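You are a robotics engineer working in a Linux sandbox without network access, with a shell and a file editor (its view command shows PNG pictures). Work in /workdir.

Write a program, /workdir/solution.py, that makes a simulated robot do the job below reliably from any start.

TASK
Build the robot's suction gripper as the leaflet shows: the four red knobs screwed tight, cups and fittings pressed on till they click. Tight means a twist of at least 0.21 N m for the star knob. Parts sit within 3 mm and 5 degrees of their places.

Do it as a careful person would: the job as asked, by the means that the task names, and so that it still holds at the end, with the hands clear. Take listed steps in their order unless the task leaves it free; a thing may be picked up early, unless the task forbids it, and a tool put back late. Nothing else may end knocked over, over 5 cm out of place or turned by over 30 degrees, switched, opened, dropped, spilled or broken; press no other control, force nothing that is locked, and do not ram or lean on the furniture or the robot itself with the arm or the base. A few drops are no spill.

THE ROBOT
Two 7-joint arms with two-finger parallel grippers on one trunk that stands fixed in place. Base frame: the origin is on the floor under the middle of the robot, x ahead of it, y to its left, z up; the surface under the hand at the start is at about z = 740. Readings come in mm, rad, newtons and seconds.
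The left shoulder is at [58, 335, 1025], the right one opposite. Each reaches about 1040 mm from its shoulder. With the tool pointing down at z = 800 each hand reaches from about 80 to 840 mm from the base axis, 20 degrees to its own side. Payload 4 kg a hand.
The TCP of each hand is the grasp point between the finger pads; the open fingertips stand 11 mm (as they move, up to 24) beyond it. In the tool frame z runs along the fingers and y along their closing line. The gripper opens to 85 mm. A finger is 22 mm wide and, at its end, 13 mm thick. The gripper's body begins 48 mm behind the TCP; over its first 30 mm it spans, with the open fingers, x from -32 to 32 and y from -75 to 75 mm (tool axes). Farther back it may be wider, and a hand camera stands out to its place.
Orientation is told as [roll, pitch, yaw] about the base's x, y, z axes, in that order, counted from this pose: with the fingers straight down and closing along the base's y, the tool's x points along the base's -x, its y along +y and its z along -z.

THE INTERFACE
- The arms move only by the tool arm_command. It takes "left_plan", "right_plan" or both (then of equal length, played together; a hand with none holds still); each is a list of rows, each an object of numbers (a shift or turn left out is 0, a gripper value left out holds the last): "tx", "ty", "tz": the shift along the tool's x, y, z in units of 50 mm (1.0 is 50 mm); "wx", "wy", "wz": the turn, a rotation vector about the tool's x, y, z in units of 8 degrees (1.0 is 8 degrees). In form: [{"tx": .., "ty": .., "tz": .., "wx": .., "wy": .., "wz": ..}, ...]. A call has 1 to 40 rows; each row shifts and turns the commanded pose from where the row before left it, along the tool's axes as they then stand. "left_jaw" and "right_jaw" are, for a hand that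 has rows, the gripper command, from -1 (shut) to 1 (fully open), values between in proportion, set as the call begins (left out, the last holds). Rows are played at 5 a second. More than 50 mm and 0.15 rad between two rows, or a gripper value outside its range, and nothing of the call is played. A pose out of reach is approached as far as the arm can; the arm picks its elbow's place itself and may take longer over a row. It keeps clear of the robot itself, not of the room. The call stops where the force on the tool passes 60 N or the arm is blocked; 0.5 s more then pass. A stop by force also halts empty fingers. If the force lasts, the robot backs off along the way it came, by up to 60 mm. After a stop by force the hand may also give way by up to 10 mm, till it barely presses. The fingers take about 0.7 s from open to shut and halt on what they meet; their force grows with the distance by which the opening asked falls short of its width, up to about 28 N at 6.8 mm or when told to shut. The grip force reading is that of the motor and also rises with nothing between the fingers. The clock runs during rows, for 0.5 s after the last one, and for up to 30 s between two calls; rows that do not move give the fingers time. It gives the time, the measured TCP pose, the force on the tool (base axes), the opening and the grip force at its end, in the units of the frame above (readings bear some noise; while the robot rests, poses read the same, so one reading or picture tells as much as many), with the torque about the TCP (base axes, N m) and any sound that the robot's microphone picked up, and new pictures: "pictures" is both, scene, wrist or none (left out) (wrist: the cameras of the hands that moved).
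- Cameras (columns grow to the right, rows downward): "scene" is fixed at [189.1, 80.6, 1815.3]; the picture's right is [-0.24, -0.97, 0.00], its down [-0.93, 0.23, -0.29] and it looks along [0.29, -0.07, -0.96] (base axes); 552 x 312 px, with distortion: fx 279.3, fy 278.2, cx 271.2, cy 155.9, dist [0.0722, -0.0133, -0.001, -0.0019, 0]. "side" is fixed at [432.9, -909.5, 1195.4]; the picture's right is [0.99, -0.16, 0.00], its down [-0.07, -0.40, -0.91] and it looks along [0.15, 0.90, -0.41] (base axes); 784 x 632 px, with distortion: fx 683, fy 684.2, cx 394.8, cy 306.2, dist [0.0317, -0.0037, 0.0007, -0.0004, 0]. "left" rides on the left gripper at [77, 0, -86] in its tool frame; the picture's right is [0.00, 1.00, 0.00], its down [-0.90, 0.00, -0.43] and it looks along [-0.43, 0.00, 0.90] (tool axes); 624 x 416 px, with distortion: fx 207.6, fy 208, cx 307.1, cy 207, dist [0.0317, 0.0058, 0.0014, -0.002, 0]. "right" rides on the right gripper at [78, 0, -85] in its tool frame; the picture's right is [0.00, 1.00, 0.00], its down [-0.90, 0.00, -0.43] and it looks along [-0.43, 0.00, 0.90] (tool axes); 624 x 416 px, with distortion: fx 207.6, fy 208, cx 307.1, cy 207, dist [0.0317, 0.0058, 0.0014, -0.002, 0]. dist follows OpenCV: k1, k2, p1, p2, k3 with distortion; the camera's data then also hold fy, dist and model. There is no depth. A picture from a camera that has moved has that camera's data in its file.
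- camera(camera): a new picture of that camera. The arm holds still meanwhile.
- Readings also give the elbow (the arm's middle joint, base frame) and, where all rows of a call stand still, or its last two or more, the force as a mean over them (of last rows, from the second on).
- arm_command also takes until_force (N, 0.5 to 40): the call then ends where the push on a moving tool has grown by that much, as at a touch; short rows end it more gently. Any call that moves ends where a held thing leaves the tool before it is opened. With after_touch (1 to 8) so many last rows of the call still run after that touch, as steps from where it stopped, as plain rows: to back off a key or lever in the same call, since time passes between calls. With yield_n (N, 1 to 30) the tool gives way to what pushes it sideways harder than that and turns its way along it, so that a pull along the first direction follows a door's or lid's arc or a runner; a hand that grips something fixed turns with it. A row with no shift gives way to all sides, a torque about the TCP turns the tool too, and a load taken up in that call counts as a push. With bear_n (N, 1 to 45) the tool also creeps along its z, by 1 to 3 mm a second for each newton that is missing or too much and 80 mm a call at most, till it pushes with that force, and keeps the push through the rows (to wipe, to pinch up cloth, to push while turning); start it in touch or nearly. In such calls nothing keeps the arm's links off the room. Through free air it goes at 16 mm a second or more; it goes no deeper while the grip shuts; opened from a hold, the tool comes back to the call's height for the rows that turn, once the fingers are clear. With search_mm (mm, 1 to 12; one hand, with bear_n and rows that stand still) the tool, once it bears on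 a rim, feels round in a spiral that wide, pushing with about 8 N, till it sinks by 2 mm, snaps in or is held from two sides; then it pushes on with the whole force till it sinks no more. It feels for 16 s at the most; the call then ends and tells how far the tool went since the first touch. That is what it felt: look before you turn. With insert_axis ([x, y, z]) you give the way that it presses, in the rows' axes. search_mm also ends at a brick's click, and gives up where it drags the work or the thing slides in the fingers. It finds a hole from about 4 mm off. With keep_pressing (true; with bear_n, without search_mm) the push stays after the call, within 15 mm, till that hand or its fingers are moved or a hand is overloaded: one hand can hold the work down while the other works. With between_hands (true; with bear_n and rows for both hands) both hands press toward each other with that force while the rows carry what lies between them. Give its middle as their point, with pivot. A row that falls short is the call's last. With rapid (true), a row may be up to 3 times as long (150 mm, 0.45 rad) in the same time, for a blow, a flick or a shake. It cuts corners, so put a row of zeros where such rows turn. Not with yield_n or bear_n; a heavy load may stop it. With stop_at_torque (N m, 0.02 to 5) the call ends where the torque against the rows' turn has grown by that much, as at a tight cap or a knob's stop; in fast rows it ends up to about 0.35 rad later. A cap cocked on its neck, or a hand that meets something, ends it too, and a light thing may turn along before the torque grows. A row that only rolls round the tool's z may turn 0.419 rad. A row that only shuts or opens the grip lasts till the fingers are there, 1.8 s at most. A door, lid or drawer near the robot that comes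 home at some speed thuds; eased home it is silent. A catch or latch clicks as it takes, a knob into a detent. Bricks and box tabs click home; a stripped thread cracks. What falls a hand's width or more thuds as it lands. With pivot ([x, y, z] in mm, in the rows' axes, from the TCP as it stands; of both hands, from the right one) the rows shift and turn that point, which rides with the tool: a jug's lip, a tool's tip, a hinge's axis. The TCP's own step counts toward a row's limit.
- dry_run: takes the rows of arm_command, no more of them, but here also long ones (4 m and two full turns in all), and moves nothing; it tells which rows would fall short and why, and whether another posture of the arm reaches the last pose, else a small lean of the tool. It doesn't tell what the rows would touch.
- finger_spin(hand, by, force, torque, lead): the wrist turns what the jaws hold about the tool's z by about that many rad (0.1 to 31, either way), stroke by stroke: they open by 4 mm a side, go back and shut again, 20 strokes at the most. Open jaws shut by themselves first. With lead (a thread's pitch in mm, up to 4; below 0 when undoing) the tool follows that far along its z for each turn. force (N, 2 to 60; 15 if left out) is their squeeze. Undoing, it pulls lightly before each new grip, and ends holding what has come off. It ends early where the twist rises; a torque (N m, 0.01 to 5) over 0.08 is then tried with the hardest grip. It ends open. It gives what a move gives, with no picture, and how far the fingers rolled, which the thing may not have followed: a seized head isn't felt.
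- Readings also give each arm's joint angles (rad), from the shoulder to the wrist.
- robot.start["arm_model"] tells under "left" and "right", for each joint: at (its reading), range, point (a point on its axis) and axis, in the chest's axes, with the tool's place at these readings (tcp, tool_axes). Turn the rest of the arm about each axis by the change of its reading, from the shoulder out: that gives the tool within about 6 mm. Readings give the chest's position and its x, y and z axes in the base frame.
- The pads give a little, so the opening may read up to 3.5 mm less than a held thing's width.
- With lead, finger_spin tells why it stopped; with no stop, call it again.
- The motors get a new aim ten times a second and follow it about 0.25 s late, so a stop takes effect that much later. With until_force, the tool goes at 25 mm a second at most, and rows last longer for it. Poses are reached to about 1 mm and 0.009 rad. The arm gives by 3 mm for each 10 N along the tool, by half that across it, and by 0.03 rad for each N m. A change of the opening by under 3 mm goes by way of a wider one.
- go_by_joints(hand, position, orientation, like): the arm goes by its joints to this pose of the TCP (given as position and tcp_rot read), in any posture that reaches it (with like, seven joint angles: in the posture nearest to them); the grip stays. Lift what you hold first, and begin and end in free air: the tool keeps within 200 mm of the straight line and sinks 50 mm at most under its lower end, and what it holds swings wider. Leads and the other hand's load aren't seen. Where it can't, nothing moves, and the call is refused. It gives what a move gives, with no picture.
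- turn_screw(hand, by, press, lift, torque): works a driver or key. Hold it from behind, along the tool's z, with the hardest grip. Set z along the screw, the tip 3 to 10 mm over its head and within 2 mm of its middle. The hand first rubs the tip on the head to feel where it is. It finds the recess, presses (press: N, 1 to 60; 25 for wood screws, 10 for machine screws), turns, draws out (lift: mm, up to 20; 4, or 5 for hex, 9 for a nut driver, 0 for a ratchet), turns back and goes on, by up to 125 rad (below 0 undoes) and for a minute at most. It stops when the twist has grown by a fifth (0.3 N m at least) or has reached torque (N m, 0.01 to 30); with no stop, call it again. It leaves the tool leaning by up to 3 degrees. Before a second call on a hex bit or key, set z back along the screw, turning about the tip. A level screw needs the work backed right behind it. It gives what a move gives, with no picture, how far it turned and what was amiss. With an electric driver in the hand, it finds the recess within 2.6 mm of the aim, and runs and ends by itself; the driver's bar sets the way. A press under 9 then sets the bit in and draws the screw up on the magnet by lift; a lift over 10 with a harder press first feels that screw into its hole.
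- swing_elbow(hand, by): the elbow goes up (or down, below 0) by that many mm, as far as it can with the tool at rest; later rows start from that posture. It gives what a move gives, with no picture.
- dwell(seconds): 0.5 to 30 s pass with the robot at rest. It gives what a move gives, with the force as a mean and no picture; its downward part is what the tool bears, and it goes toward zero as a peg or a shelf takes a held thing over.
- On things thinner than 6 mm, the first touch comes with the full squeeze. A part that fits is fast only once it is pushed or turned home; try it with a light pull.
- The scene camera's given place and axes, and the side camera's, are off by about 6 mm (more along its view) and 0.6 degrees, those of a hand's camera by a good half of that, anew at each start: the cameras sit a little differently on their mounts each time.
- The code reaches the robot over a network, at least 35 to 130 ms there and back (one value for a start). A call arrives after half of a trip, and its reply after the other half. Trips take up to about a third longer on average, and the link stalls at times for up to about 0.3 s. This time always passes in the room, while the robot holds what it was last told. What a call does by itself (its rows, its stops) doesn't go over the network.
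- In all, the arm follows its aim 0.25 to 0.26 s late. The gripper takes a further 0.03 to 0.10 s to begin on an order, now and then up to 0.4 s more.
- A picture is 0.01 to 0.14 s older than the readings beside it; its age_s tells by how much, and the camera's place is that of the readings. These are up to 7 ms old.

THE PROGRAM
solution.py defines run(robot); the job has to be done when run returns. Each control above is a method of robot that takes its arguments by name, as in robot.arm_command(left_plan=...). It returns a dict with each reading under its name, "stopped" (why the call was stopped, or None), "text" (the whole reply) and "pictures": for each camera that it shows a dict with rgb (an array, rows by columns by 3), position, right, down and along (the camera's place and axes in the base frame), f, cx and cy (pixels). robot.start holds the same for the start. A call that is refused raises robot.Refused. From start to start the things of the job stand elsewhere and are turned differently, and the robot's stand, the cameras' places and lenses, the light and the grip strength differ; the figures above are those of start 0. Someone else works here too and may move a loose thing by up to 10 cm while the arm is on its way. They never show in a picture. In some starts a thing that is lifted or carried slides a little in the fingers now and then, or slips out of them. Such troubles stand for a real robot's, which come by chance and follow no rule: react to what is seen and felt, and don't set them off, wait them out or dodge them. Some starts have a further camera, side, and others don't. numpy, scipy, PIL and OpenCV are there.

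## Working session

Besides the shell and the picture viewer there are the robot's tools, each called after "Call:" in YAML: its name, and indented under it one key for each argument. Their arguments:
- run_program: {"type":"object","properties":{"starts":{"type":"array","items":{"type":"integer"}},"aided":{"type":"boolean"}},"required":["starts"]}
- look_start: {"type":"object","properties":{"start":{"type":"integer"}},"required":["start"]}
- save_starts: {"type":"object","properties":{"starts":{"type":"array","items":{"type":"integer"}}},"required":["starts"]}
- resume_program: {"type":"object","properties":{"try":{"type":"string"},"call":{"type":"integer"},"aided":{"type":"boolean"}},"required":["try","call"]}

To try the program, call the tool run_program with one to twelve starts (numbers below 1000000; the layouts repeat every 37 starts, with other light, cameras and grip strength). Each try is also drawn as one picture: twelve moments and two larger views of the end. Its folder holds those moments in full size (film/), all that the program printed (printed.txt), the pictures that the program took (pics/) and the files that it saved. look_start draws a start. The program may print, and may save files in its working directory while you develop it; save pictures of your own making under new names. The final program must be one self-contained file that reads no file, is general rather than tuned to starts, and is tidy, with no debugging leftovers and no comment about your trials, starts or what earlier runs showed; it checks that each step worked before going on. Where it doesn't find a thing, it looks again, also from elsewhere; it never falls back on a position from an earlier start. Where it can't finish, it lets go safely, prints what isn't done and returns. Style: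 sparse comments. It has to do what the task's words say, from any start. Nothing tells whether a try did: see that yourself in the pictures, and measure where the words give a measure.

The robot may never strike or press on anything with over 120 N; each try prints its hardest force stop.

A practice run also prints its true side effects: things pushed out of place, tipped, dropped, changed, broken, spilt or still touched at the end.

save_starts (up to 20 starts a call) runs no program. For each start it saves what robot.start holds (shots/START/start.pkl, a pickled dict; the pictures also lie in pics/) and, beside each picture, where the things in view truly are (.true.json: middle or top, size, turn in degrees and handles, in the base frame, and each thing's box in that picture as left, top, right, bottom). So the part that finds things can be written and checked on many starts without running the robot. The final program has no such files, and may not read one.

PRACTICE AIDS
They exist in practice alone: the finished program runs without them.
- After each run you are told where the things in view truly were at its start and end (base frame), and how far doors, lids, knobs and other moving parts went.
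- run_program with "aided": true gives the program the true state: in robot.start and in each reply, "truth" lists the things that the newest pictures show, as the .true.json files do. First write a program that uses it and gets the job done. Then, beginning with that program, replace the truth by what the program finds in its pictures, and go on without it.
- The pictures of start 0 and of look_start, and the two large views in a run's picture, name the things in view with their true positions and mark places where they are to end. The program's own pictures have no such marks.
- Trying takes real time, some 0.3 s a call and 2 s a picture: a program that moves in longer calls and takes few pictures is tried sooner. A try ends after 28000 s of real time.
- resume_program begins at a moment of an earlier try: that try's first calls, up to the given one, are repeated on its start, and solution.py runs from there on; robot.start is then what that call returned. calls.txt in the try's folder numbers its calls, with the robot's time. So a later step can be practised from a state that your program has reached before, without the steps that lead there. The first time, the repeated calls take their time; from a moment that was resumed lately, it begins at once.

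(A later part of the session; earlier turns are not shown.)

```bash
cd /workdir; cat src/g_job.py
```

```text
# ---------------------------------------------------------------- the job

def another_first(choices, part):
    first = part.failures // 2 % len(choices)
    return choices[first:] + choices[:first]


class Job:
    def __init__(self, robot):
        self.link = Link(robot)
        self.both = [Arm(self.link, name) for name in ("left", "right")]
        self.random = np.random.default_rng(0)
        self.arms, self.slots, self.views = [], [], []
        self.world = self.held = self.as_gripped = None

    # ------------------------------------------------------------ moving

    def park(self, arm):
        if not arm.parked:
            if self.world:
                self.go(arm, arm.rest_pose(), alone=False)
            else:
                self.fly(arm, arm.rest_pose())
            arm.unwind()
            arm.parked = True

    def fly(self, arm, *goals):
        """Moves high above the table, for as long as it is not known what stands there."""
        up = at_height(arm.aim, max(arm.aim[2, 3], TABLE + 300))
        self.follow(arm, [arm.within_reach(pose) for pose in (up, *goals)], opening=85)

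    def make_way_for(self, arm):
        self.park(self.both[self.both[0] is arm])

    def route(self, arm, goal, then=()):
        """A clear way to the goal from which the arm can also go on through further poses, or None."""
        self.make_way_for(arm)
        return self.own_route(arm, goal, then)

    def own_route(self, arm, goal, then=()):
        if self.held:
            balls, bodies = loaded_hand(self.held.part.kind, self.held.hold, self.held.width), self.world.bodies(self.held.part)
        else:
            balls, bodies = hand_balls(arm.opening), self.world.bodies()
        for way in itertools.islice(routes(arm, goal, balls, bodies, self.world.hub), 7):
            if arm.can_follow(way + list(then)):
                return way
        return None

    def follow(self, arm, way, opening=None):
        arrived = arm.move(*way, opening=opening)
        self.check_grip()
        if not arrived:
            raise Trouble("the arm was stopped on its way")

    def go(self, arm, goal, then=(), alone=True):
        way = self.route(arm, goal, then) if alone else self.own_route(arm, goal)
        if way is None:
            raise Trouble("there is no clear way for the arm")
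        self.follow(arm, way)

    # ------------------------------------------------------------ looking

    def find_hub(self):
        views = [View(picture) for name, picture in self.link.state["pictures"].items() if name != "side"]
        for arm in self.both:
            self.park(arm)
        for attempt in range(3):
            hub = spot_plate(views)
            self.arms = [arm for arm in self.both if hub is not None
                         and arm.spare_reach(frame(hub[:3, 3] + UP * 130, TOOL_DOWN)) > -25]
            circled = [view for arm in self.arms for view in self.circle(arm, hub[:3, 3], attempt * 0.2)]
            hub = calibrate(hub, circled) if circled else None
            if hub is not None:
                return face_filter_side(hub, circled), circled
            for arm, y in itertools.product(self.both, (120, 380)):
                views.append(self.look_down(arm, np.array([450 + 60 * attempt, arm.side * y, TABLE + 330]), 0))
        raise Trouble("the hub was not found")

    def circle(self, arm, centre, phase):
        self.make_way_for(arm)
        self.fly(arm)
        for twist, z in ((0, 300), (-2.3, 200), (-0.8, 150), (0.8, 200), (2.3, 150)):
            yaw = arm.easy_yaw(centre) + arm.side * twist * (1 - phase)
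            arm.move(arm.within_reach(frame(centre + UP * z - heading(yaw) * (z - 190) * 0.6, tool_axes(yaw))), opening=85)
            yield arm.look()

    def look_down(self, arm, spot, twist):
        self.make_way_for(arm)
        self.fly(arm, frame(spot, tool_axes(arm.easy_yaw(spot) + twist)))
        return arm.look()

    def survey(self):
        hub, views = self.find_hub()
        for side, y in itertools.product((-1, 1), (60, 270, 480)):
            arm, spot = max(self.arms, key=lambda arm: arm.side * side), apply(hub, (80, side * y, 305))
            twist = wrap(bearing(hub[:3, 1] * side) - arm.easy_yaw(spot))
            views.append(self.look_down(arm, spot, np.clip(twist, -2.3, 2.3)))
        self.world, self.slots = World(hub, views), leaflet_steps(hub)
        for view in views:
            view.arm.lens = self.world.prepare(view)
        self.world.discover(views[::-1], views)
        self.views = views
        self.search(views)

    def look(self, arm):
        view = self.world.prepare(arm.look())
        if not self.held:
            self.world.revise(view)
        return view

    def look_at(self, points, weights=None, earlier=None):
        weights = np.ones(len(points)) if weights is None else weights
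        choices = [choice for arm in self.arms for choice in viewpoints(arm, points, weights, self.world, self.random, earlier)]
        for _, arm, pose in sorted(choices, key=lambda choice: -choice[0] * (0.85 if choice[1].parked else 1)):
            way = self.route(arm, pose)
            if way:
                self.follow(arm, way)
                if arm.opening < 80:
                    arm.set_jaws(85)
                self.views = self.views[-23:] + [self.look(arm)]
                return self.views[-1]
        raise Trouble("there is no place to look from")

    def search(self, seen=()):
        """Looks for the missing parts: along the way they went, on and under the plate, and all over the table."""
        world = self.world
        x, y = np.mgrid[TABLE_NEAR + 20:TABLE_FAR:22, -TABLE_SIDE + 20:TABLE_SIDE:22].reshape(2, -1)
        grid, out = np.stack([x, y, 0 * x + 16], 1), np.maximum(abs(x), abs(y))
        points = apply(world.hub, np.vstack([grid[out > 62], grid[out < PLATE_HALF] + UP * PLATE_TOP]))
        out = abs(world.local(points)[:, :2]).max(1)
        weights = np.where(out < 105, 10.0 if seen else 3.0, 0.3)
        if seen:
            weights[points[:, 2] > PLATE_LEVEL] = 0.3
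        for kind in set(world.missing()) & set(world.trails):
            weights += 30 * np.exp(-length((points[:, None] - world.trails[kind])[..., :2]).min(1) / 45)
        weights *= world.on_table(points)
        fresh = seen
        for _ in range(20):
            if not world.missing():
                break
            for view in fresh:
                weights *= 1 - 0.85 * visibility(view.arm, view.tool[None], points, world.hub)[0] * in_sight(view.pose[:3, 3], points, world)
            fresh = [self.look_at(points, weights)]
            world.discover(fresh, self.views, spills=not seen)

    def examine(self, part):
        """Settles from two sides how a part lies."""
        points = apply(part.pose, SKINS[part.kind][::5])
        first = self.look_at(points)
        views = [first, self.look_at(points, earlier=first.pose[:3, 3])]
        if part in self.world.parts:
            self.world.settle(part, views)

    # ------------------------------------------------------------ gripping

    def check_grip(self):
        held = self.held
        if held and held.arm.opening < held.width - 6:
            self.held = None
            held.arm.set_jaws(held.opening)
            self.world.forget(held.part, held.arm.pose[:3, 3])
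            raise Trouble(f"the {held.part.kind} slipped out of the fingers")

    def choose(self, plans, further=lambda plan: []):
        """Takes the hand to the first of the plans that the arm can carry out."""
        for plan in plans:
            tool = grip_pose(plan.part, plan.hold, plan.skew)
            out = shifted(tool, plan.way_out)
            way = self.route(plan.arm, tool @ frame(-UP * APPROACH), [tool, out, shifted(out, UP * 25)] + further(plan))
            if way:
                self.follow(plan.arm, way)
                return plan
        raise Trouble("the arm cannot take any of the planned grips")

    def pick(self, plan):
        arm, part, world = plan.arm, plan.part, self.world
        expected, self.views = part.pose, []
        arm.set_jaws(plan.opening)
        view = self.look(arm)
        if part in world.parts:
            world.confirm(view, part)
        if part.kind not in OBLONG:  # its spin about its own axis does not matter
            part.pose = frame(part.pose[:3, 3], turn(np.cross(expected[:3, 2], part.pose[:3, 2])) @ expected[:3, :3])
        if part not in world.parts or not part.examined or length(apply(part.pose - expected, SKINS[part.kind])).max() > 7 + 3 * part.daring:
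            part.examined &= part.upright
            raise Trouble(f"the {part.kind} is not as it was")
        tool = grip_pose(part, plan.hold, plan.skew)
        arm.move(shifted(tool, -50 * tool[:3, 2]))
        if not arm.move(tool, step=10, until_force=6) or abs(arm.set_jaws(0) - plan.width + 0.5) > 3.5:
            arm.set_jaws(plan.opening)
            arm.shift(-55 * tool[:3, 2])
            part.sureness, part.examined = 0, False
            raise Trouble(f"the {part.kind} was not gripped")
        pose, closing = arm.pose @ inverse(plan.hold), arm.pose[:3, 1]
        miss = part.middle - apply(pose, MIDDLES[part.kind])
        part.pose = shifted(pose, (miss - closing * (miss @ closing)) * ([0, 0, 1] if plan.skew else 1))
        self.held = plan
        view = self.look(arm)
        window = world.window(view, part, 8)
        _, pose = refine([window], part.pose, np.array([[*np.cross(closing, UP), 0, 0, 0]]), step=1.5, finest=0.05)
        match, _, pixels = window.judge(pose)
        debug("in-hand", part.kind, "match %.2f" % match, (pose[:3, 3] - part.pose[:3, 3]) @ arm.pose[:3, :3], "miss", miss @ arm.pose[:3, :3])
        if match > 0.8 and pixels > 150 and length(pose[:3, 3] - part.pose[:3, 3]) < 5:
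            part.pose = pose
        self.held = plan._replace(hold=inverse(part.pose) @ arm.pose)
        self.as_gripped = Part(part.kind, part.pose), view, world.masks(view, part.middle, part)("red" if part.kind == "knob" else "blue")
        for way in [UP * 2.5, plan.way_out] * int(plan.way_out.any()) + [UP * 20]:
            clear = arm.shift(way, 8)
            self.check_grip()
            if not clear:
                raise Trouble(f"the {part.kind} caught on something")

    def check_hold(self):
        """Compares a picture of the held part with how it was gripped."""
        held = self.held
        view = self.look(held.arm)
        self.check_grip()
        return not slid(*self.as_gripped, view)

    def release(self):
        held, self.held = self.held, None
        held.arm.set_jaws(held.opening)
        held.arm.shift(-30 * held.arm.aim[:3, 2], 8)
        held.arm.move(shifted(held.arm.aim, -25 * held.arm.aim[:3, 2]))

    def set_down(self, slot=None, avoid=()):
        held = self.held
        arm, part = held.arm, held.part
        for place in itertools.islice(free_places(self.world, self.slots, self.arms, held, slot, avoid), 8):
            way = self.route(arm, shifted(place @ held.hold, UP * 25), [place @ held.hold])
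            if way:
                break
        else:
            raise Trouble(f"there is no place to set the {part.kind} down")
        self.follow(arm, way)
        certain = self.check_hold() and part.upright and not part.failures
        if arm.move(shifted(place @ held.hold, UP * 12), step=5, until_force=3):
            arm.shift(-UP * 20, 3, step=3)
        self.check_grip()
        part.pose = resting(part.kind, place[:3, :3], *apply(arm.pose @ inverse(self.held.hold), MIDDLES[part.kind])[:2])
        part.sureness, part.examined = 0, certain
        self.release()
        self.look(arm)

    # ------------------------------------------------------------ making room

    def forecast(self):
        """Goes through the open slots in thought; gives the plans for the first and the parts that will be hard to get at."""
        waiting = self.world.loose()
        built, first, blocked = self.world.bodies(*waiting), None, []
        for slot in (slot for slot in self.slots if not slot.part):
            parts = sorted((part for part in waiting if part.kind == slot.kind),
                           key=lambda part: length(part.middle - slot.pose[:3, 3]) + 200 * part.failures)
            plans = []
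            for part in parts:
                plans = direct_plans(part, slot, self.arms, built + [b for other in waiting if other is not part for b in other.bodies()])
                if plans:
                    break
            if parts:
                waiting.remove(plans[0].part if plans else parts[0])
                blocked += [(parts[0], slot)] * (not plans)
            first = plans if first is None else first
            built = built + slot.bodies()
        return first, blocked

    def rescue(self, part, slot, behind=()):
        """Moves a part, or else one that is in its way, to where it is easier to get at."""
        world = self.world
        if part.sureness < 0.3:
            self.look_at(apply(part.pose, SKINS[part.kind][::5]))
            if part not in world.parts:
                return
        booms = [boom for boom in world.loose("boom") if boom is not part and boom.upright]
        plans = loose_plans(part, self.arms, world.bodies(part))
        covered = abs(world.local(part.middle)[:2]).max() < PLATE_HALF + (12 if plans else 45) and part.level == TABLE
        if covered and (not plans or plans[0].cost > 6.5 or part.failures % 2):
            strokes = rake_strokes(part, booms, self.arms, world.hub, world.bodies)
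            if strokes:
                return self.rake(part, another_first(strokes, part))
        if plans:
            self.pick(self.choose(another_first(plans, part)))
            return self.set_down(slot, behind)
        near = sorted((other for other in world.loose() if other not in (part, *behind)), key=lambda other: length(other.middle - part.middle))
        for count in range(1, min(len(near), 6) * (len(behind) < 2)):
            def without(*parts):
                return world.bodies(*parts, *near[:count])
            if loose_plans(part, self.arms, without(part)) or covered and rake_strokes(part, booms, self.arms, world.hub, without):
                return self.rescue(near[count - 1], None, (*behind, part))
        part.examined = False
        raise Trouble(f"the {part.kind} cannot be got at")

    def rake(self, part, strokes):
        plan = self.choose([stroke.plan for stroke in strokes], lambda plan: next(list(s.poses) for s in strokes if s.plan is plan))
        self.pick(plan)
        arm = plan.arm
        first, start, last = next(stroke.poses for stroke in strokes if stroke.plan is plan) @ inverse(plan.hold) @ self.held.hold
        self.go(arm, shifted(first, UP * 20))
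        if not self.check_hold():
            raise Trouble("the boom slid in the fingers")
        arm.move(first)
        entered = arm.move(start, step=10, until_force=5)
        if entered:
            arm.move(last, step=3, until_force=8)
            way = arm.aim[:3, 3] - start[:3, 3]
            part.pose, part.examined = shifted(part.pose, way * max(1 - 3 / (length(way) + 1e-9), 0)), False
            arm.move(start, step=10, until_force=6)
        part.sureness = 0
        arm.move(first, step=10, until_force=6)
        self.check_grip()
        arm.shift(UP * 20)
        self.set_down(next(slot for slot in self.slots if not slot.part), [part])
        if not entered:
            raise Trouble(f"the boom did not get behind the {part.kind}")

    # ------------------------------------------------------------ fitting

    def mount(self, slot, plans):
        def over(plan, hold):
            return shifted(plan.place @ hold, UP * (slot.entry + 18))

        plans = sorted(plans, key=lambda plan: plan.cost + 0.8 * plan.arm.parked)
        plan = self.choose(another_first(plans[:8], plans[0].part), lambda plan: [over(plan, plan.hold), plan.place @ plan.hold])
        self.pick(plan)
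        arm, part = plan.arm, plan.part
        self.go(arm, over(plan, self.held.hold))
        if not self.check_hold() and part.failures % 3 < 2:
            raise Trouble(f"the {part.kind} slid in the fingers")
        seat, errors = plan.place @ self.held.hold, []
        for height in (9, 6, 3):
            arm.move(shifted(seat, UP * (slot.entry + height)), step=5, until_force=5)
            errors.append(arm.pose[:3, 3] - arm.aim[:3, 3])
        aim = shifted(seat, -np.mean(errors, 0))
        self.link.sounds.clear()
        fit = {"boom": self.lay_boom, "knob": self.screw_knob, "silencer": self.push_on}.get(part.kind, self.press_on)
        try:
            fit(arm, slot, seat, aim)
        except Trouble:
            if self.held:
                arm.shift(UP * (seat[2, 3] + slot.entry + 18 - arm.aim[2, 3]), 10)
            raise
        part.pose, part.mounted, slot.part = shifted(slot.pose, -UP * 6 * (part.kind == "knob")), True, part
        self.release()
        for attempt in range(3):
            view = self.look_at(apply(part.pose, SKINS[part.kind][::5]) + UP * 10) if attempt else self.look(arm)
            match, share, _ = self.world.window(view, part).judge(part.pose)
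            debug("mounted", part.kind, "%.2f %.2f" % (match, share))
            if match > 0.5 or share < 0.2 and not attempt:
                return
        slot.part = None
        self.world.forget(part)
        raise Trouble(f"the {part.kind} did not stay in its place")

    def touch(self, arm, seat, aim, force):
        """Lowers the part onto its seat; tells how far above that it stopped."""
        arm.move(at_height(aim, arm.aim[2, 3]))
        arm.move(shifted(aim, -UP * 2.5), step=3, until_force=force)
        self.check_grip()
        debug("touch", arm.pose[:3, 3] - seat[:3, 3], arm.read("contact_force"))
        return arm.pose[2, 3] - seat[2, 3]

    def lay_boom(self, arm, slot, seat, aim):
        if self.touch(arm, seat, aim, 5) > 2:
            arm.bear([{}] * 5, bear_n=9, search_mm=4)
            if self.touch(arm, seat, frame((*arm.pose[:2, 3], aim[2, 3]), aim[:3, :3]), 6) > 4.5:
                raise Trouble("the boom did not go onto its stud")

    def holds_fast(self, arm):
        """Tries a light pull."""
        arm.move(at_height(arm.aim, arm.pose[2, 3]))
        before = arm.aim
        fast = not arm.shift(UP * 5, 3.5, step=1.5)
        self.check_grip()
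        if fast:
            arm.move(before)
        return fast

    def press_on(self, arm, slot, seat, aim):
        self.touch(arm, seat, aim, 5)
        for force in (16, 24, 35):
            on_pin = arm.pose[2, 3] - seat[2, 3] < slot.entry - 3
            if self.link.latched() or not on_pin and force > 16:
                break
            arm.bear([{}] * 6, bear_n=force) if on_pin else arm.bear([{}] * 6, bear_n=22, search_mm=4)
            self.check_grip()
            debug("press", arm.pose[:3, 3] - seat[:3, 3], self.link.sounds)
        if not self.link.latched():
            raise Trouble(f"the {slot.kind} did not click")

    def feel_for_pin(self, arm, slot, seat, aim, height):
        """Tries spots round the aim until the part gets lower than this height over its seat; tells the offset."""
        for offset in [heading(a) * r for r, n in ((0, 1), (1.4, 6), (2.6, 9)) for a in np.arange(n) * 2 * np.pi / n]:
            if self.touch(arm, seat, shifted(aim, offset), 3) < height:
                return offset
            arm.move(at_height(arm.aim, seat[2, 3] + slot.entry + 3))
        raise Trouble(f"the {slot.kind} did not go onto its pin")

    def push_on(self, arm, slot, seat, aim):
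        """Lets go halfway down the pin and pushes with the fingertips: snapping on in the grip, it would pull the ejector off."""
        self.feel_for_pin(arm, slot, seat, shifted(aim, UP * 7.5), 7.5)
        held, self.held = self.held, None
        arm.set_jaws(held.opening)
        arm.shift(UP * 35, 8)
        axes = seat[:3, :3]
        tip = axes @ (np.clip(-100 * axes[2, 0], -10, 10), 0, fingertip(0))
        home = frame(apply(slot.pose, 2 * MIDDLES[slot.kind]) - tip, axes)
        arm.move(shifted(home, UP * 12), opening=0)
        arm.set_jaws(0)
        arm.move(shifted(home, -UP * 3), step=3, until_force=4)
        debug("push", arm.pose[:3, 3] - home[:3, 3], arm.read("contact_force"), self.link.sounds)
        for force in (8, 14, 22):
            if not self.link.latched() and arm.pose[2, 3] > home[2, 3] - 2:
                arm.bear([{}] * 6, bear_n=force)
                debug("push", arm.pose[:3, 3] - home[:3, 3], arm.read("contact_force"), self.link.sounds)
        arm.shift(UP * 12)
        if not self.link.latched():
            self.world.forget(held.part, home[:3, 3])
            raise Trouble(f"the {slot.kind} did not click")
        self.held = held

    def screw_knob(self, arm, slot, seat, aim):
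        offset = self.feel_for_pin(arm, slot, seat, aim, 1.1)
        stud = slot.pose[:3, 3]
        start = shifted(at_height(arm.aim, arm.pose[2, 3]), -UP)
        axis = stud + aim[:3, 3] - seat[:3, 3] + offset
        turned = [frame(axis - UP * a / (2 * np.pi), turn_z(-a)) @ shifted(start, -axis) for a in np.linspace(0, STROKE, 30)]
        arm.play(arm.rows([arm.aim] + turned))
        arm.aim = turned[-1]
        if not self.holds_fast(arm):
            raise Trouble("the knob's thread did not take")
        self.tighten(arm, slot, frame((*(stud + aim[:3, 3] - seat[:3, 3])[:2], arm.aim[2, 3]), arm.aim[:3, :3]))

    def tighten(self, arm, slot, centred):
        def roll(angle):
            return [{}] * 3 + [{"wz": np.degrees(angle / 11) / 8}] * 11

        held, self.held = self.held, None
        arm.move(centred, opening=held.opening - 2)
        for _ in range(7):
            arm.play([{"tz": 0.667 / 50}] + roll(-STROKE)[1:], held.opening - 2)
            reply = arm.play(roll(STROKE), 0, stop_at_torque=0.2)
            arm.aim = shifted(arm.aim, -UP * 0.667)
            if reply["stopped"]:
                break
        for _ in range(4):
            reply = self.link.call("finger_spin", hand=arm.name, by=12, force=20, torque=0.29, lead=1)
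            arm.aim, self.held = arm.pose, held
            if "torque asked" in (reply["stopped"] or ""):
                return
        self.held = None
        raise Trouble("the knob did not get tight")

    # ------------------------------------------------------------ the whole

    def let_go(self):
        """After trouble: puts down what is held, if need be on the spot."""
        for _ in range(2):
            try:
                self.check_grip()
                if self.held:
                    self.set_down()
            except Trouble as trouble:
                print(f"{trouble}.")
        if self.held:
            arm, part = self.held.arm, self.held.part
            arm.shift(UP * (TABLE - arm.aim[2, 3]), 3)
            self.world.forget(part, arm.pose[:3, 3])
            self.release()

    def rest(self, wanted=True):
        for arm in self.both * wanted:
            try:
                self.park(arm)
            except Trouble:
                arm.shift(-60 * arm.aim[:3, 2])
                arm.shift(UP * 60)

    def step(self, slot):
        world = self.world
        if world.trails or not world.loose(slot.kind):
            self.search()
            world.trails.clear()
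        for part in world.loose():
            if not part.examined:
                return self.examine(part)
        plans, blocked = self.forecast()
        blocked = [(part, own) for part, own in blocked if part.failures + part.moves < 7 or own is slot or part.level > TABLE]
        blocked.sort(key=lambda item: (item[0].failures + item[0].moves - 3 * (not item[0].upright or item[0].level > TABLE),
                                       -abs(world.local(item[0].middle)[:2]).max()))
        if not blocked and not plans:
            raise Trouble(f"no {slot.kind} was found")
        part = blocked[0][0] if blocked else plans[0].part
        part.moves += 1
        debug("step", slot.kind, part.kind, world.local(part.middle), "blocked", len(blocked))
        try:
            self.rescue(*blocked[0]) if blocked else self.mount(slot, plans)
        except Trouble:
            part.failures += 1
            raise

    def build(self):
        self.survey()
        for slot in self.slots:
            troubles = 0
            for _ in range(80):
                if slot.part or troubles >= 20:
                    break
                try:
                    self.step(slot)
                except Trouble as trouble:
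                    print(f"{trouble}; trying again.")
                    troubles += 1
                    self.let_go()
                    self.rest(troubles % 2 == 0)
            if not slot.part:
                raise Trouble(f"a {slot.kind} could not be fitted")


def run(robot):
    job = Job(robot)
    try:
        job.build()
    except Trouble as trouble:
        print(f"Stopping: {trouble}.")
    job.rest()
    undone = [slot.kind for slot in job.slots if not slot.part] if job.slots else list(COUNTS)
    print("Not fitted: " + ", ".join(undone) + "." if undone else "The gripper is built.")
```

```bash
cd /workdir; cat src/t_sil.py src/dev.py src/e_arm.py; cat lg.sh st.sh seg.sh mk.sh; ls runs/026_start149
```

```text
def _build(self):
    self.survey(); self.slots = self.slots[13:15]
    for slot in self.slots:
        for _ in range(12):
            if slot.part: break
            try: self.step(slot)
            except Trouble as t: print(t); self.let_go()
    slot = self.slots[1]; part = slot.part; out = [' '.join(self.link.sounds)]
    arm = next(a for a in self.arms if not a.parked)
    def ej():
        self.look(arm); return [round(t['centre'][2]) for k in ('ejector', 'silencer') for t in self.link.state['truth'] if k in t['name']]
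    for n in range(4):
        hold = make_holds(17, YAWS[:1], [0], [(0, 0, 27)], [(0, 12)])[0]
        hold = min(YAWS @ hold, key=lambda h: abs(wrap(yaw_of(slot.pose @ h) - yaw_of(arm.aim))))
        seat = slot.pose @ hold
        arm.move(shifted(seat, UP * 50), opening=31); arm.move(seat, step=10); arm.set_jaws(0); self.link.sounds.clear()
        self.held = Plan(0, arm, part, hold, 17, 31, 0, 0 * UP, slot.pose)
        F = []
        for k in range(8):
            arm.move(shifted(arm.aim, UP * 1.5)); F.append(round(arm.read('contact_force')[2]))
            if self.link.sounds: break
        arm.move(shifted(seat, UP * 16), step=5); z = ej()
        out.append(f"pull{min(F)} {' '.join(self.link.sounds)} {z}"); self.link.sounds.clear()
        if z[0] > 825:
            self.touch(arm, seat, seat, 5); out.append('down ' + ' '.join(self.link.sounds))
            for f in (12, 25):
                if not self.link.sounds: arm.bear([{}] * 6, bear_n=f); out.append(f'{f}N ' + ' '.join(self.link.sounds))
            self.release(); out.append(str(ej()))
        else:
            try: self.push_on(arm, slot, seat, seat)
            except Trouble as t: out.append(str(t)); break
            self.release(); out.append('push ' + ' '.join(self.link.sounds))
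    print(' | '.join(out).replace('heard: ', ''))
Job.build = _build


# ---- development wrapper
import pickle, time
np.set_printoptions(suppress=True, precision=2, linewidth=200)
_look, _n = Arm.look, [0]
def _save(self, *a, **k):
    v = _look(self, *a, **k)
    pickle.dump(dict(pic=self.link.state['pictures'][self.name], tool=v.tool, opening=v.opening, arm=self.name, mount=self.mount,
                     given=self.given_mount, truth=self.link.state.get('truth')), open(f'v{_n[0]:03d}.pkl', 'wb'))
    _n[0] += 1
    return v
Arm.look = _save
_call = Link.call
LIMIT = [2200]
_log = open('log.txt', 'w')
def _logged(self, control, **a):
    r = _call(self, control, **a)
    if r.get('time', 0) > LIMIT[0]: raise SystemError('time limit')
    h = a.get('hand') or ('left' if 'left_plan' in a else 'right')
    opts = {k: (round(v, 2) if isinstance(v, float) else v) for k, v in a.items() if not k.endswith('plan')}
    if 'left_position' in r:
        _log.write(f"{r['time']} {control[:6]} {h[0]} n{len(a.get(h + '_plan', []))} {opts} p{r[h + '_position']} r{r[h + '_tcp_rot']} F{r[h + '_contact_force']} Tz{r[h + '_torque'][2]} w{r[h + '_grip_width']} j{np.round(r[h + '_joint angles'], 1).tolist()} v{_n[0]}\n")
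    for l in r['text'].split('\n'):
        if not l.startswith(('left_', 'right_', 'time', 'chest')) and 'joints allow' not in l and l.strip(): _log.write('    | ' + l[:260] + '\n')
    _log.flush()
    return r
Link.call = _logged

_job = [None]
def debug(*a):
    t = _job[0].link.state['time'] if _job[0] else 0
    line = '%.0f ' % t + ' '.join(str(x) for x in a)
    _log.write('#### ' + line + '\n'); _log.flush()
_print = print
def print(*a):
    _print(*a); debug('PRINT', *a)
_init = Job.__init__
def _init2(self, robot):
    _init(self, robot); _job[0] = self
Job.__init__ = _init2
_pick = Job.pick
def _pick2(self, plan):
    debug('pick', plan.part.kind, plan.arm.name, 'cost %.1f' % plan.cost, 'lean %.0f' % np.degrees(lean_of(plan.part.pose @ plan.hold)), plan.way_out)
    _pick(self, plan)
Job.pick = _pick2
_chk = Job.check_hold
def _chk2(self):
    h = self.held.hold
    r = _chk(self)
    T = [t for t in (self.link.state.get('truth') or []) if self.held.part.kind in t['name']]
    if T:
        p = self.held.part; top = SKINS[p.kind][:, 2].max()
        m = apply(self.held.arm.pose @ inverse(h), UP * top / 2)
        t = min(T, key=lambda t: length(np.array(t['centre']) - m))
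        debug('truth-in-hand (tool axes)', (np.array(t['centre']) - m) @ self.held.arm.pose[:3, :3])
    return r
Job.check_hold = _chk2
_run = run
def run(robot):
    t0 = time.time()
    try:
        _run(robot)
    except Exception:
        import traceback; e = traceback.format_exc(); print(e[-60:] if 'SystemError' in e else e[-1200:])
    j = _job[0]
    if j.world: pickle.dump(j.world.hub, open('hub.pkl', 'wb')); pickle.dump({a.name: a.mount for a in j.arms}, open('mounts.pkl', 'wb'))
    print('real %.0f sim %.0f cpu %.0f' % (time.time() - t0, j.link.state['time'], time.process_time()))
# ---------------------------------------------------------------- arms

class Link:
    """Calls to the robot; keeps the last readings and the sounds heard."""

    def __init__(self, robot):
        self.robot, self.state, self.sounds = robot, robot.start, []

    def call(self, control, **arguments):
        try:
            reply = getattr(self.robot, control)(**arguments)
        except self.robot.Refused as refusal:
            raise Trouble(f"{control} was refused: {refusal}")
        if "left_position" in reply:
            self.state = reply
        self.sounds += [line for line in reply["text"].splitlines() if line.startswith("heard")]
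        return reply

    def latched(self):
        """Whether a part was heard to snap in and not to pop out again."""
        return sum(line.count("snap") + line.count("click") - line.count("pop") for line in self.sounds) > 0


class Arm:
    REACH = 726.0

    def __init__(self, link, name):
        self.link, self.name = link, name
        self.side = 1 if name == "left" else -1
        model = link.state["arm_model"][name]
        chest = frame(link.state["chest position"], np.array(link.state["chest axes"]).T)
        self.shoulder = apply(chest, model["point"][1])
        self.wrist_length = length(np.subtract(model["point"][5], model["tcp"]))
        self.aim = self.pose
        self.given_mount = self.mount = inverse(self.pose) @ View(link.state["pictures"][name]).given
        self.parked, self.lens = False, None

    def read(self, what):
        return np.array(self.link.state[f"{self.name}_{what}"], float)

    @property
    def pose(self):
        return frame(self.read("position"), Rotation.from_euler("xyz", self.read("tcp_rot")).as_matrix() @ TOOL_DOWN)

    @property
    def opening(self):
        return float(self.read("grip_width"))

    def spare_reach(self, poses):
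        wrist = poses[..., :3, 3] - poses[..., :3, 2] * self.wrist_length
        distance = length(wrist - self.shoulder)
        return np.minimum(self.REACH - distance, distance - 272)

    def easy_yaw(self, position):
        """The yaw at which the last joint is in the middle of its range."""
        return bearing(position - self.shoulder) + self.side * 3.0

    def twist(self, poses):
        return wrap(yaw_of(poses) - self.easy_yaw(poses[..., :3, 3]))

    def within_reach(self, pose):
        """The pose, moved towards the shoulder or away from it until it can be reached."""
        out = apply(pose, -UP * self.wrist_length) - self.shoulder
        step = heading(bearing(out)) * (10 if length(out) < 500 else -10)
        for _ in range(80):
            if self.spare_reach(pose) > 0:
                break
            pose = shifted(pose, step)
        return pose

    def path(self, goals, step=40, swing=0.13, first=None):
        """Poses from the present aim through the goals; the yaw goes the way round that the wrist allows."""
        poses = [self.aim if first is None else first]
        joint = -self.side * self.read("joint angles")[6] if first is None else 0
        twist = joint + wrap(self.twist(poses[0]) - joint)
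        for goal in goals:
            start = poses[-1]
            (yaw0, lean0), (yaw1, lean1) = yaw_and_lean(start[:3, :3]), yaw_and_lean(goal[:3, :3])
            way = goal[:3, 3] - start[:3, 3]
            drift = wrap(self.easy_yaw(goal[:3, 3]) - self.easy_yaw(start[:3, 3]))
            spin = wrap(yaw1 - yaw0)
            if abs(spin) > 0.3 or length(way) > 150:
                spin = self.twist(goal) - twist + drift
            twist += spin - drift
            count = int(max(length(way) / step, (abs(spin) + length(lean1 - lean0)) / swing) + 0.999) or 1
            poses += [frame(start[:3, 3] + way * f, tool_axes(yaw0 + spin * f, lean0 + (lean1 - lean0) * f))
                      for f in np.arange(1, count + 1) / count]
            if goal is not goals[-1] and 15 < step < 50:
                poses.append(poses[-1])
        return poses

    @staticmethod
    def rows(poses):
        steps = [inverse(a) @ b for a, b in zip(poses, poses[1:])]
        return [dict(zip(("tx", "ty", "tz", "wx", "wy", "wz"),
                         map(float, (*s[:3, 3] / 50, *np.degrees(turn_vector(s[:3, :3])) / 8)))) for s in steps]

    def can_follow(self, goals):
        for coarse in (1, 2, 4, 8):
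            rows = self.rows(self.path(goals, 120 * coarse, 0.35 * coarse))
            if len(rows) <= 40:
                break
        try:
            return "every row is in reach" in self.link.call("dry_run", **{f"{self.name}_plan": rows})["text"]
        except Trouble:
            return False

    def play(self, rows, opening=None, **options):
        self.parked = False
        if opening is not None:
            options[f"{self.name}_jaw"] = float(np.clip(opening / 42.5 - 1, -1, 1))
        return self.link.call("arm_command", **{f"{self.name}_plan": rows}, **options)

    def move(self, *goals, step=40, opening=None, **options):
        """Goes through the goals; tells whether it got to the last one."""
        poses = self.path(goals, step)
        for first in range(0, len(poses) - 1, 40):
            stretch = poses[first:first + 41]
            reply = self.play(self.rows(stretch), opening, **options)
            if reply["stopped"] and "as was asked" in reply["stopped"]:
                origin, way = stretch[-2][:3, 3], stretch[-1][:3, 3] - stretch[-2][:3, 3]
                way /= length(way) + 1e-9
                self.aim = frame(origin + way * (way @ (self.pose[:3, 3] - origin)), stretch[-1][:3, :3])
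                return False
            if reply["stopped"] or length(self.pose[:3, 3] - stretch[-1][:3, 3]) > 25 or "as far as" in reply["text"]:
                self.aim = self.pose
                return False
            self.aim = stretch[-1]
        return True

    def set_jaws(self, opening):
        self.play([{}], opening)
        return self.opening

    def look(self):
        reply = self.play([{}, {}], pictures="wrist")
        self.aim = self.pose
        return View(reply["pictures"][self.name], self)

    def rest_pose(self):
        spot = np.array([*self.shoulder[:2], TABLE + 350]) + heading(self.side * 0.75) * 440
        return frame(spot, tool_axes(self.easy_yaw(spot) - self.side))

    def unwind(self):
        """At the rest pose, brings joints that have wandered far back to a plain posture."""
        joints = self.read("joint angles")
        if abs(joints[[0, 2, 4]]).max() > 1.9 or joints[[1, 5]].min() < 0:
            self.link.call("go_by_joints", hand=self.name, position=self.read("position").tolist(),
                           orientation=self.read("tcp_rot").tolist(), like=[self.side * 0.75, 0.4, 0, 1.4, 0, 1.4, self.side])
            self.aim = self.pose

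    def shift(self, way, force=6, step=10):
        """Moves straight until the tool meets something; tells whether it went all the way."""
        return self.move(shifted(self.aim, way), step=step, until_force=force)

    def bear(self, rows, **options):
        reply = self.play(rows, **options)
        self.aim = self.pose
        return reply
# lg.sh run t0 [n]
grep '^####' runs/$1/log.txt | awk -v a=$2 '$2>=a' | grep -v 'truth-in\|in-hand\|slid [a-z]* [-0-9]\|confirm' | cut -c6- | sed -E 's/\[array.*//; s/(\.[0-9])[0-9]+/\1/g; s/  +/ /g; s/PRINT //; s/; trying again//; s/\[0\. 0\. 0\.\]//; s/step [a-z]+ /> /; s/\[ /[/g; s/ \]/]/g; s/the //' | cut -c1-110 | head -${3:-30}
for r in "$@"; do echo "== $r"; grep '^####' runs/$r/log.txt | grep ' step \|PRINT\|settle\| pick ' | cut -c6- | sed -E 's/\[array.*//; s/blocked /b/; s/(\.[0-9])[0-9]+/\1/g; s/  +/ /g; s/\[0\. 0\. 0\.\]//; s/step [a-z]+ /> /; s/; trying again//' | cut -c1-90 | awk '/ pick /{printf " | %s %s %s/%s",$3,$4,$6,$8;next}{printf "\n%s",$0}END{print ""}' | tail -n +2 | head -${N:-40}; done
# seg.sh run t0 t1 [width]
awk -v a=$2 -v b=$3 '$1=="####"{if($2>=a&&$2<=b)print;p=0;next} /^    \|/{if(p)print;next} $1>=a&&$1<=b{p=1;print;next}{p=0}' runs/$1/log.txt | grep -v 'every row' | sed -E 's/ arm_co//; s/; the commanded pose.*//; s/the force on the tool changed by as much as was asked/TOUCH/; s/\(left hand\)|\(right hand\)//; s/, /,/g; s/ j\[[^]]*\]//' | cut -c1-${4:-170}
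cd /workdir/src; cat a_geo.py b_parts.py c_cam.py d_see.py e_arm.py f_plan.py g_job.py dev.py "$@" > ../solution.py; python -m pyflakes ../solution.py 2>/dev/null; python -m py_compile ../solution.py
calls.txt
film
film.png
hub.pkl
log.txt
mounts.pkl
pics
printed.txt
solution.py
v000.pkl
v001.pkl
v002.pkl
v003.pkl
v004.pkl
v005.pkl
v006.pkl
v007.pkl
v008.pkl
v009.pkl
v010.pkl
v011.pkl
v012.pkl
v013.pkl
v014.pkl
v015.pkl
v016.pkl
v017.pkl
v018.pkl
v019.pkl
v020.pkl
v021.pkl
v022.pkl
v023.pkl
v024.pkl
v025.pkl
v026.pkl
```

```bash
cd /workdir; cat src/a_geo.py src/b_parts.py
```

```text
"""Builds the suction gripper: booms, knobs, cups, filter, ejector, silencer, sensor."""
import itertools
from collections import namedtuple
from operator import itemgetter

import cv2
import numpy as np
from scipy.ndimage import map_coordinates
from scipy.optimize import least_squares, minimize
from scipy.spatial.transform import Rotation

TABLE = 740.0
UP = np.array([0.0, 0.0, 1.0])
TOOL_DOWN = np.diag([-1.0, 1.0, -1.0])
SCORE = itemgetter(0)


class Trouble(Exception):
    """A step did not work."""


# ---------------------------------------------------------------- geometry

def turn(vector):
    return Rotation.from_rotvec(vector).as_matrix()


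def turn_z(angle):
    return turn(UP * angle)


def turn_vector(matrix):
    return Rotation.from_matrix(matrix).as_rotvec()


def frame(position=(0, 0, 0), axes=np.eye(3)):
    pose = np.eye(4)
    pose[:3, :3], pose[:3, 3] = axes, position
    return pose


def shifted(pose, shift):
    return frame(pose[:3, 3] + shift, pose[:3, :3])


def at_height(pose, z):
    return frame((*pose[:2, 3], z), pose[:3, :3])


def inverse(pose):
    return frame(-pose[:3, :3].T @ pose[:3, 3], pose[:3, :3].T)


def apply(pose, points):
    return np.asarray(points, float) @ pose[:3, :3].T + pose[:3, 3]


def heading(angle):
    return np.array([np.cos(angle), np.sin(angle), 0.0])


def bearing(vector):
    return np.arctan2(vector[..., 1], vector[..., 0])


def wrap(angle):
    return (angle + np.pi) % (2 * np.pi) - np.pi


def length(vector):
    return np.linalg.norm(vector, axis=-1)


def tool_axes(yaw, lean=(0, 0, 0)):
    return turn(lean) @ turn_z(yaw) @ TOOL_DOWN


def yaw_of(axes):
    return np.arctan2(-axes[..., 1, 0] - axes[..., 0, 1], axes[..., 1, 1] - axes[..., 0, 0])


def yaw_and_lean(axes):
    lean = np.cross(-UP, axes[:, 2])
    return yaw_of(axes), lean * np.arccos(np.clip(-axes[2, 2], -1, 1)) / (length(lean) + 1e-12)


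# ---------------------------------------------------------------- shapes

class Solid:
    """An upright prism with rounded corners, between heights low and high of its frame."""

    def __init__(self, colour, low, high, half_x, half_y=None, corner=0.0, x=0.0, y=0.0, yaw=0.0, taper=1.0):
        if half_y is None:
            half_y = corner = half_x
        self.colour, self.corner = colour, corner * max(taper, 1)
        self.pose = frame((x, y, (low + high) / 2), turn_z(yaw))
        self.half = np.array([half_x * max(taper, 1), half_y * max(taper, 1), (high - low) / 2])
        angles = (np.arange(20) + 0.5) * np.pi / 10 if corner else (np.arange(4) + 0.5) * np.pi / 2
        ring = np.stack([np.cos(angles), np.sin(angles), 0 * angles], 1)
        ring = ring * corner + np.sign(ring) * [half_x - corner, half_y - corner, 0]
        self.corners = apply(self.pose, np.vstack([ring - UP * self.half[2], ring * taper + UP * self.half[2]]))

    def distance(self, points, place):
        pose = place @ self.pose
        q = abs((points - pose[:3, 3]) @ pose[:3, :3]) - self.half + [self.corner, self.corner, 0]
        x, y, z = q[..., 0], q[..., 1], q[..., 2]
        flat = np.hypot(np.maximum(x, 0), np.maximum(y, 0)) + np.minimum(np.maximum(x, y), 0) - self.corner
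        return np.hypot(np.maximum(flat, 0), np.maximum(z, 0)) + np.minimum(np.maximum(flat, z), 0)


SHAPES = {
    "boom": [Solid("grey", 0, 16, 55, 11), Solid("dark", 16, 16.1, 3.5, x=-37), Solid("dark", -0.1, 0, 3.5, x=-37),
             Solid("brass", 16, 21, 7.5, x=38), Solid("brass", 21, 31, 4, x=38)],
    "knob": [Solid("red", 0, 7.5, 7.5), Solid("red", 7.5, 20, 11.5)]
            + [Solid("red", 7.5, 20, 14, 4, 4, yaw=k * np.pi / 3) for k in range(3)],
    "cup": [Solid("blue", 0, 12, 9), Solid("blue", 12, 18, 10, taper=1.7), Solid("blue", 18, 22, 17, taper=0.8),
            Solid("blue", 22, 30, 13.6, taper=1.47)],
    "filter": [Solid("glossy", 0, 14, 14), Solid("orange", 14, 35, 13), Solid("glossy", 35, 42, 13.7)],
    "ejector": [Solid("grey", 0, 10, 30, 12), Solid("green", 10, 31, 30, 12), Solid("brass", 31, 41, 3, x=18)],
    "silencer": [Solid("dark", 0, 13, 9), Solid("white", 13, 38, 8)],
    "sensor": [Solid("steel", 0, 15, 10.5), Solid("steel", 15, 32, 9), Solid("yellow", 32, 47, 9)],
}

PLATE_HALF, PLATE_UNDER, PLATE_TOP = 95.0, 48.0, 60.0
PLATE_LEVEL = TABLE + PLATE_TOP
TABLE_NEAR, TABLE_FAR, TABLE_SIDE = -210.0, 540.0, 650.0
DIAGONALS = np.radians([45, -45, 135, -135])
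STUD_RADIUS, STUD_TOP = 75.0, 84.0

HUB_FOOT = ([Solid("dark", 0, 6, 60, 73), Solid("orange", 6, PLATE_UNDER, 44)]
            + [Solid("dark", 6, 11, 6, x=x, y=y) for x in (-48, 48) for y in (-61, 61)])
PLATE = Solid("slate", PLATE_UNDER, PLATE_TOP, PLATE_HALF, PLATE_HALF, 11)
HUB_TOP = ([PLATE, Solid("brass", PLATE_TOP, 71, 6, x=60), Solid("steel", PLATE_TOP, 70, 4.5, x=-60),
            Solid("brass", PLATE_TOP, 69, 5, 23, 5)]
           + [Solid("dark", PLATE_TOP, 66, 20, 18, 0, *heading(a)[:2] * 84, yaw=a) for a in DIAGONALS]
           + [Solid("steel", PLATE_TOP, STUD_TOP, 3, 3, 3, *heading(a)[:2] * STUD_RADIUS) for a in DIAGONALS])
LEAFLET_HALF = 213.0
LEAFLET_BOARD = Solid("white", -6, 315, 6, LEAFLET_HALF + 12)
LEAFLET_STAND = Solid("white", 0, 240, 45, LEAFLET_HALF + 8, x=45)
LEAFLET_FOOT = Solid("white", 0, 8, 100, LEAFLET_HALF + 8, x=98)

COUNTS = {"boom": 4, "knob": 4, "cup": 4, "filter": 1, "ejector": 1, "silencer": 1, "sensor": 1}
ROUND, OBLONG = ("cup", "filter", "silencer", "sensor"), ("boom", "ejector")
KEY_COLOUR = {"knob": "red", "cup": "blue", "ejector": "green", "boom": "pale", "filter": "orange",
              "sensor": "yellow", "silencer": "white"}

# The ways a part can lie when it is not upright, as turns about its x and y in degrees.
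SPILLS = {
    "boom": [(90, 0), (-90, 0), (180, -9), (0, 90), (0, -90), *itertools.product((0, 90, 180, -90), (38, -38))],
    "knob": [(180, 0), (90, 0), (50, 0)],
    "cup": [(180, 0), (60, 0), (90, 0)],
    "filter": [(90, 0), (180, 0)],
    "ejector": [(90, 0), (-90, 0), (0, 90), (0, -90), (180, -12)],
    "silencer": [(91.5, 0), (180, 0)],
    "sensor": [(92.5, 0), (180, 0)],
}


def skin(kind):
    """Points along the edges of a part."""
    points = []
    for solid in SHAPES[kind] if kind != "knob" else [SHAPES[kind][0], Solid("red", 7.5, 20, 14)]:
        for ring in np.split(solid.corners, 2):
            for a, b in zip(ring, np.roll(ring, 1, 0)):
                points += list(np.linspace(a, b, int(length(b - a) / 6) + 1, endpoint=False))
    return np.array(points)


SKINS = {kind: skin(kind) for kind in SHAPES}
MIDDLES = {kind: UP * SKINS[kind][:, 2].max() * (0.3 if kind == "boom" else 0.5) for kind in SHAPES}


def resting(kind, axes, x, y, level=TABLE):
    """The pose of a part with these axes whose middle is over (x, y) and which lies at this level."""
    middle = axes @ MIDDLES[kind]
    return frame((x - middle[0], y - middle[1], level - (SKINS[kind] @ axes[2]).min()), axes)


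class Part:
    def __init__(self, kind, pose, sureness=0.0):
        self.kind, self.pose, self.sureness = kind, pose, sureness
        self.mounted, self.examined, self.failures, self.moves = False, True, 0, 0

    @property
    def middle(self):
        return apply(self.pose, MIDDLES[self.kind])

    @property
    def level(self):
        """The height of what it lies on: the table, the plate or something on the plate."""
        lowest = apply(self.pose, SKINS[self.kind])[:, 2].min()
        return lowest if lowest > PLATE_LEVEL + 8 else PLATE_LEVEL if self.middle[2] > PLATE_LEVEL else TABLE

    @property
    def daring(self):
        """How much of the usual clearance is given up once attempts on this part have failed."""
        return 0.75 * np.clip(self.failures - 1, 0, 4)

    @property
    def upright(self):
        return self.pose[2, 2] > 0.97

    def bodies(self):
        return [(solid, self.pose) for solid in SHAPES[self.kind]]


def fingertip(opening):
    """How far the fingertips stand beyond the TCP."""
    return np.sqrt(57.5 ** 2 - (opening / 2 - 5.7) ** 2) - 33.1


def hand_pieces(opening):
    """One half of the hand as groups of balls (x, y, z, radius) in the tool's frame."""
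    tip, y = fingertip(opening), opening / 2
    pad = [(x, y + d, tip - s, 0) for x in (-11, 11) for d in (0, 7) for s in np.arange(0, 39, 4.0)]
    pad += [(x, y + d, tip, 0) for x in (-5.5, 0, 5.5) for d in (0, 7)]
    pad += [(0, y + 3.5, tip - s, 3.5) for s in (8, 16, 24, 32)]
    back = [(k * (7 + s / 7.5), y + 10 + s * 0.49, tip - s, 0) for k in (-1, 0, 1) for s in np.linspace(6, 45, 9)]
    back += [(k * 7, y + d, tip - 49, 6.5) for k in (-1, 1) for d in (8, 17, 26)]
    link = [(k * 14, (y + 7.5) * (1 - f) + 13.2 * f, (tip - 44.5) * (1 - f) - 77.5 * f, 6)
            for k in (-1, 1) for f in np.linspace(0, 1, 9)]
    outer = [(k * 7, 69 - 6 * f, -41 - 47 * f, 7) for k in (-1, 1) for f in np.linspace(0, 1, 6)]
    palm = [(0, 10, -67, 19), (0, 13, -85, 29)]
    rest = [(84, 8, -99, 22), (55, 0, -115, 10), (60, 25, -152, 22)]
    rest += [(-55, y, -z, 0) for y in (0, 18) for z in (84, 103, 122)]
    rest += [(0, 0, -z, 39) for z in (112, 140, 165, 190)] + [(0, 0, -z, 48) for z in (230, 270, 310)]
    return [np.array(piece, float) for piece in (pad, back, link, outer, palm, rest)]


def hand_balls(opening):
    half = np.vstack(hand_pieces(opening))
    return np.vstack([half, half[half[:, 1] > 0] * [1, -1, 1, 1]])


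def distances(points, bodies, radii=0.0, cap=20.0):
    """How far each ball is from the nearest body, up to cap."""
    points = np.asarray(points, np.float32)
    radii = np.broadcast_to(radii, len(points))
    least = np.full(len(points), cap)
    low, high = (points - (radii[:, None] + cap)).T.copy(), (points + (radii[:, None] + cap)).T.copy()
    box_low, box_high = low.min(1, initial=np.inf), high.max(1, initial=-np.inf)
    for solid, place in bodies:
        corners = apply(place, solid.corners)
        a, b = corners.min(0), corners.max(0)
        if (a < box_high).all() and (b > box_low).all():
            near = np.flatnonzero((low[2] < b[2]) & (low[1] < b[1]) & (high[1] > a[1]) & (low[0] < b[0]) & (high[0] > a[0]))
            least[near] = np.minimum(least[near], solid.distance(points[near], place) - radii[near])
    return least


def gaps(poses, balls, bodies, cap=20.0, floor=TABLE):
    """For each pose, the least distance of the balls that ride on it from the bodies and the table."""
    poses = np.reshape(poses, (-1, 4, 4))
    points = (balls[:, :3] @ poses[:, :3, :3].transpose(0, 2, 1) + poses[:, None, :3, 3]).reshape(-1, 3)
    radii = np.tile(balls[:, 3], len(poses))
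    least = np.minimum(distances(points, bodies, radii, cap), points[:, 2] - radii - floor)
    return least.reshape(len(poses), len(balls)).min(1)


def part_balls(kind, pose=np.eye(4)):
    return np.pad(apply(pose, SKINS[kind]), ((0, 0), (0, 1)))
```

```bash
cd /workdir; for s in 149 153 156 160 161 162; do echo "== $s"; cat runs/026_start$s/printed.txt | cut -c1-400; done; sh lg.sh 026_start149 0 40
```

```text
== 149
snap | pull-2  [836, 867] | down  | 12N  | 25N  | [822, 852] | pull-2  [835, 866] | down  | 12N  | 25N  | [822, 852] | pull-1  [837, 867] | down  | 12N  | 25N  | [822, 852] | pull-2  [838, 868] | down  | 12N  | 25N  | [822, 852]
The gripper is built.
real 339 sim 269 cpu 37
== 153
the ejector was not gripped
the ejector was not gripped
snap | pull-2  [838, 869] | down  | 12N  | 25N  | [822, 852] | pull-1  [838, 868] | down  | 12N  | 25N  | [812, 812] | pull-1  [812, 812] | the silencer slipped out of the fingers
The gripper is built.
real 435 sim 366 cpu 66
== 156
snap | pull-7 pop [837, 868] | down  | 12N  | 25N  | [820, 851] | pull-2  [837, 868] | down  | 12N  | 25N  | [820, 851] | pull-2  [835, 866] | down  | 12N  | 25N  | [820, 851] | pull-2  [836, 867] | down  | 12N  | 25N  | [820, 851]
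The gripper is built.
real 387 sim 303 cpu 42
== 160
the ejector is not as it was
snap | pull-2 pop [836, 867] | down  | 12N  | 25N  | [820, 851] | pull-2  [836, 867] | down  | 12N  | 25N  | [820, 851] | pull-1  [837, 868] | down  | 12N  | 25N  | [820, 851] | pull-2  [835, 865] | down  | 12N  | 25N  | [820, 851]
The gripper is built.
real 385 sim 305 cpu 45
== 161
snap | pull-5 pop [821, 867] | push snap | pull-5 pop [836, 867] | down  | 12N  | 25N  | [820, 851] | pull-2  [837, 867] | down  | 12N  | 25N  | [820, 851] | pull-1  [836, 867] | down  | 12N  | 25N  | [829, 860]
The gripper is built.
real 406 sim 307 cpu 44
== 162
the ejector is not as it was
snap | pull-4 pop [835, 866] | down  | 12N  | 25N  | [820, 851] | pull-1  [836, 867] | down  | 12N  | 25N  | [820, 851] | pull-2  [835, 866] | down  | 12N  | 25N  | [820, 851] | pull-2  [837, 867] | down  | 12N  | 25N  | [820, 851]
The gripper is built.
real 387 sim 310 cpu 61
63 > ejector [281.2 -281.2 20.5] blocked 0
92 pick ejector left cost 0.6 lean 0 
114 touch [0.6 -0.1 7.8] [-0.3 0.7 -0.3]
117 press [0.0 -0.9 0.1] ['heard: snap']
122 mounted ejector 0.9 1.0
122 > silencer [86.7 -111.1 19.] blocked 0
128 pick silencer left cost 2.5 lean 0 
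149 touch [-0.3 -1.2 9.4] [0.3 1.2 0.1]
152 touch [0.1 -1.5 9.4] [0. 0.6 0.6]
154 touch [0.8 -0.0 4.4] [1.4 -0.8 -0.4]
161 push [0.5 -1.3 0.9] [0.4 0. 0.2] ['heard: snap']
167 mounted silencer 0.9 0.5
182 touch [0.7 0.0 7.3] [0.3 -0.3 0.]
207 touch [0.0 0.3 1.1] [-0.7 -0.6 0.2]
231 touch [0.9 0.1 0.0] [-0.3 0.1 -0.4]
256 touch [0.5 0.0 -0.3] [0.6 0.5 0.5]
266 snap | pull-2 [836, 867] | down | 12N | 25N | [822, 852] | pull-2 [835, 866] | down | 12N | 25N | [822, 85
269 The gripper is built.
269 real 339 sim 269 cpu 37
```

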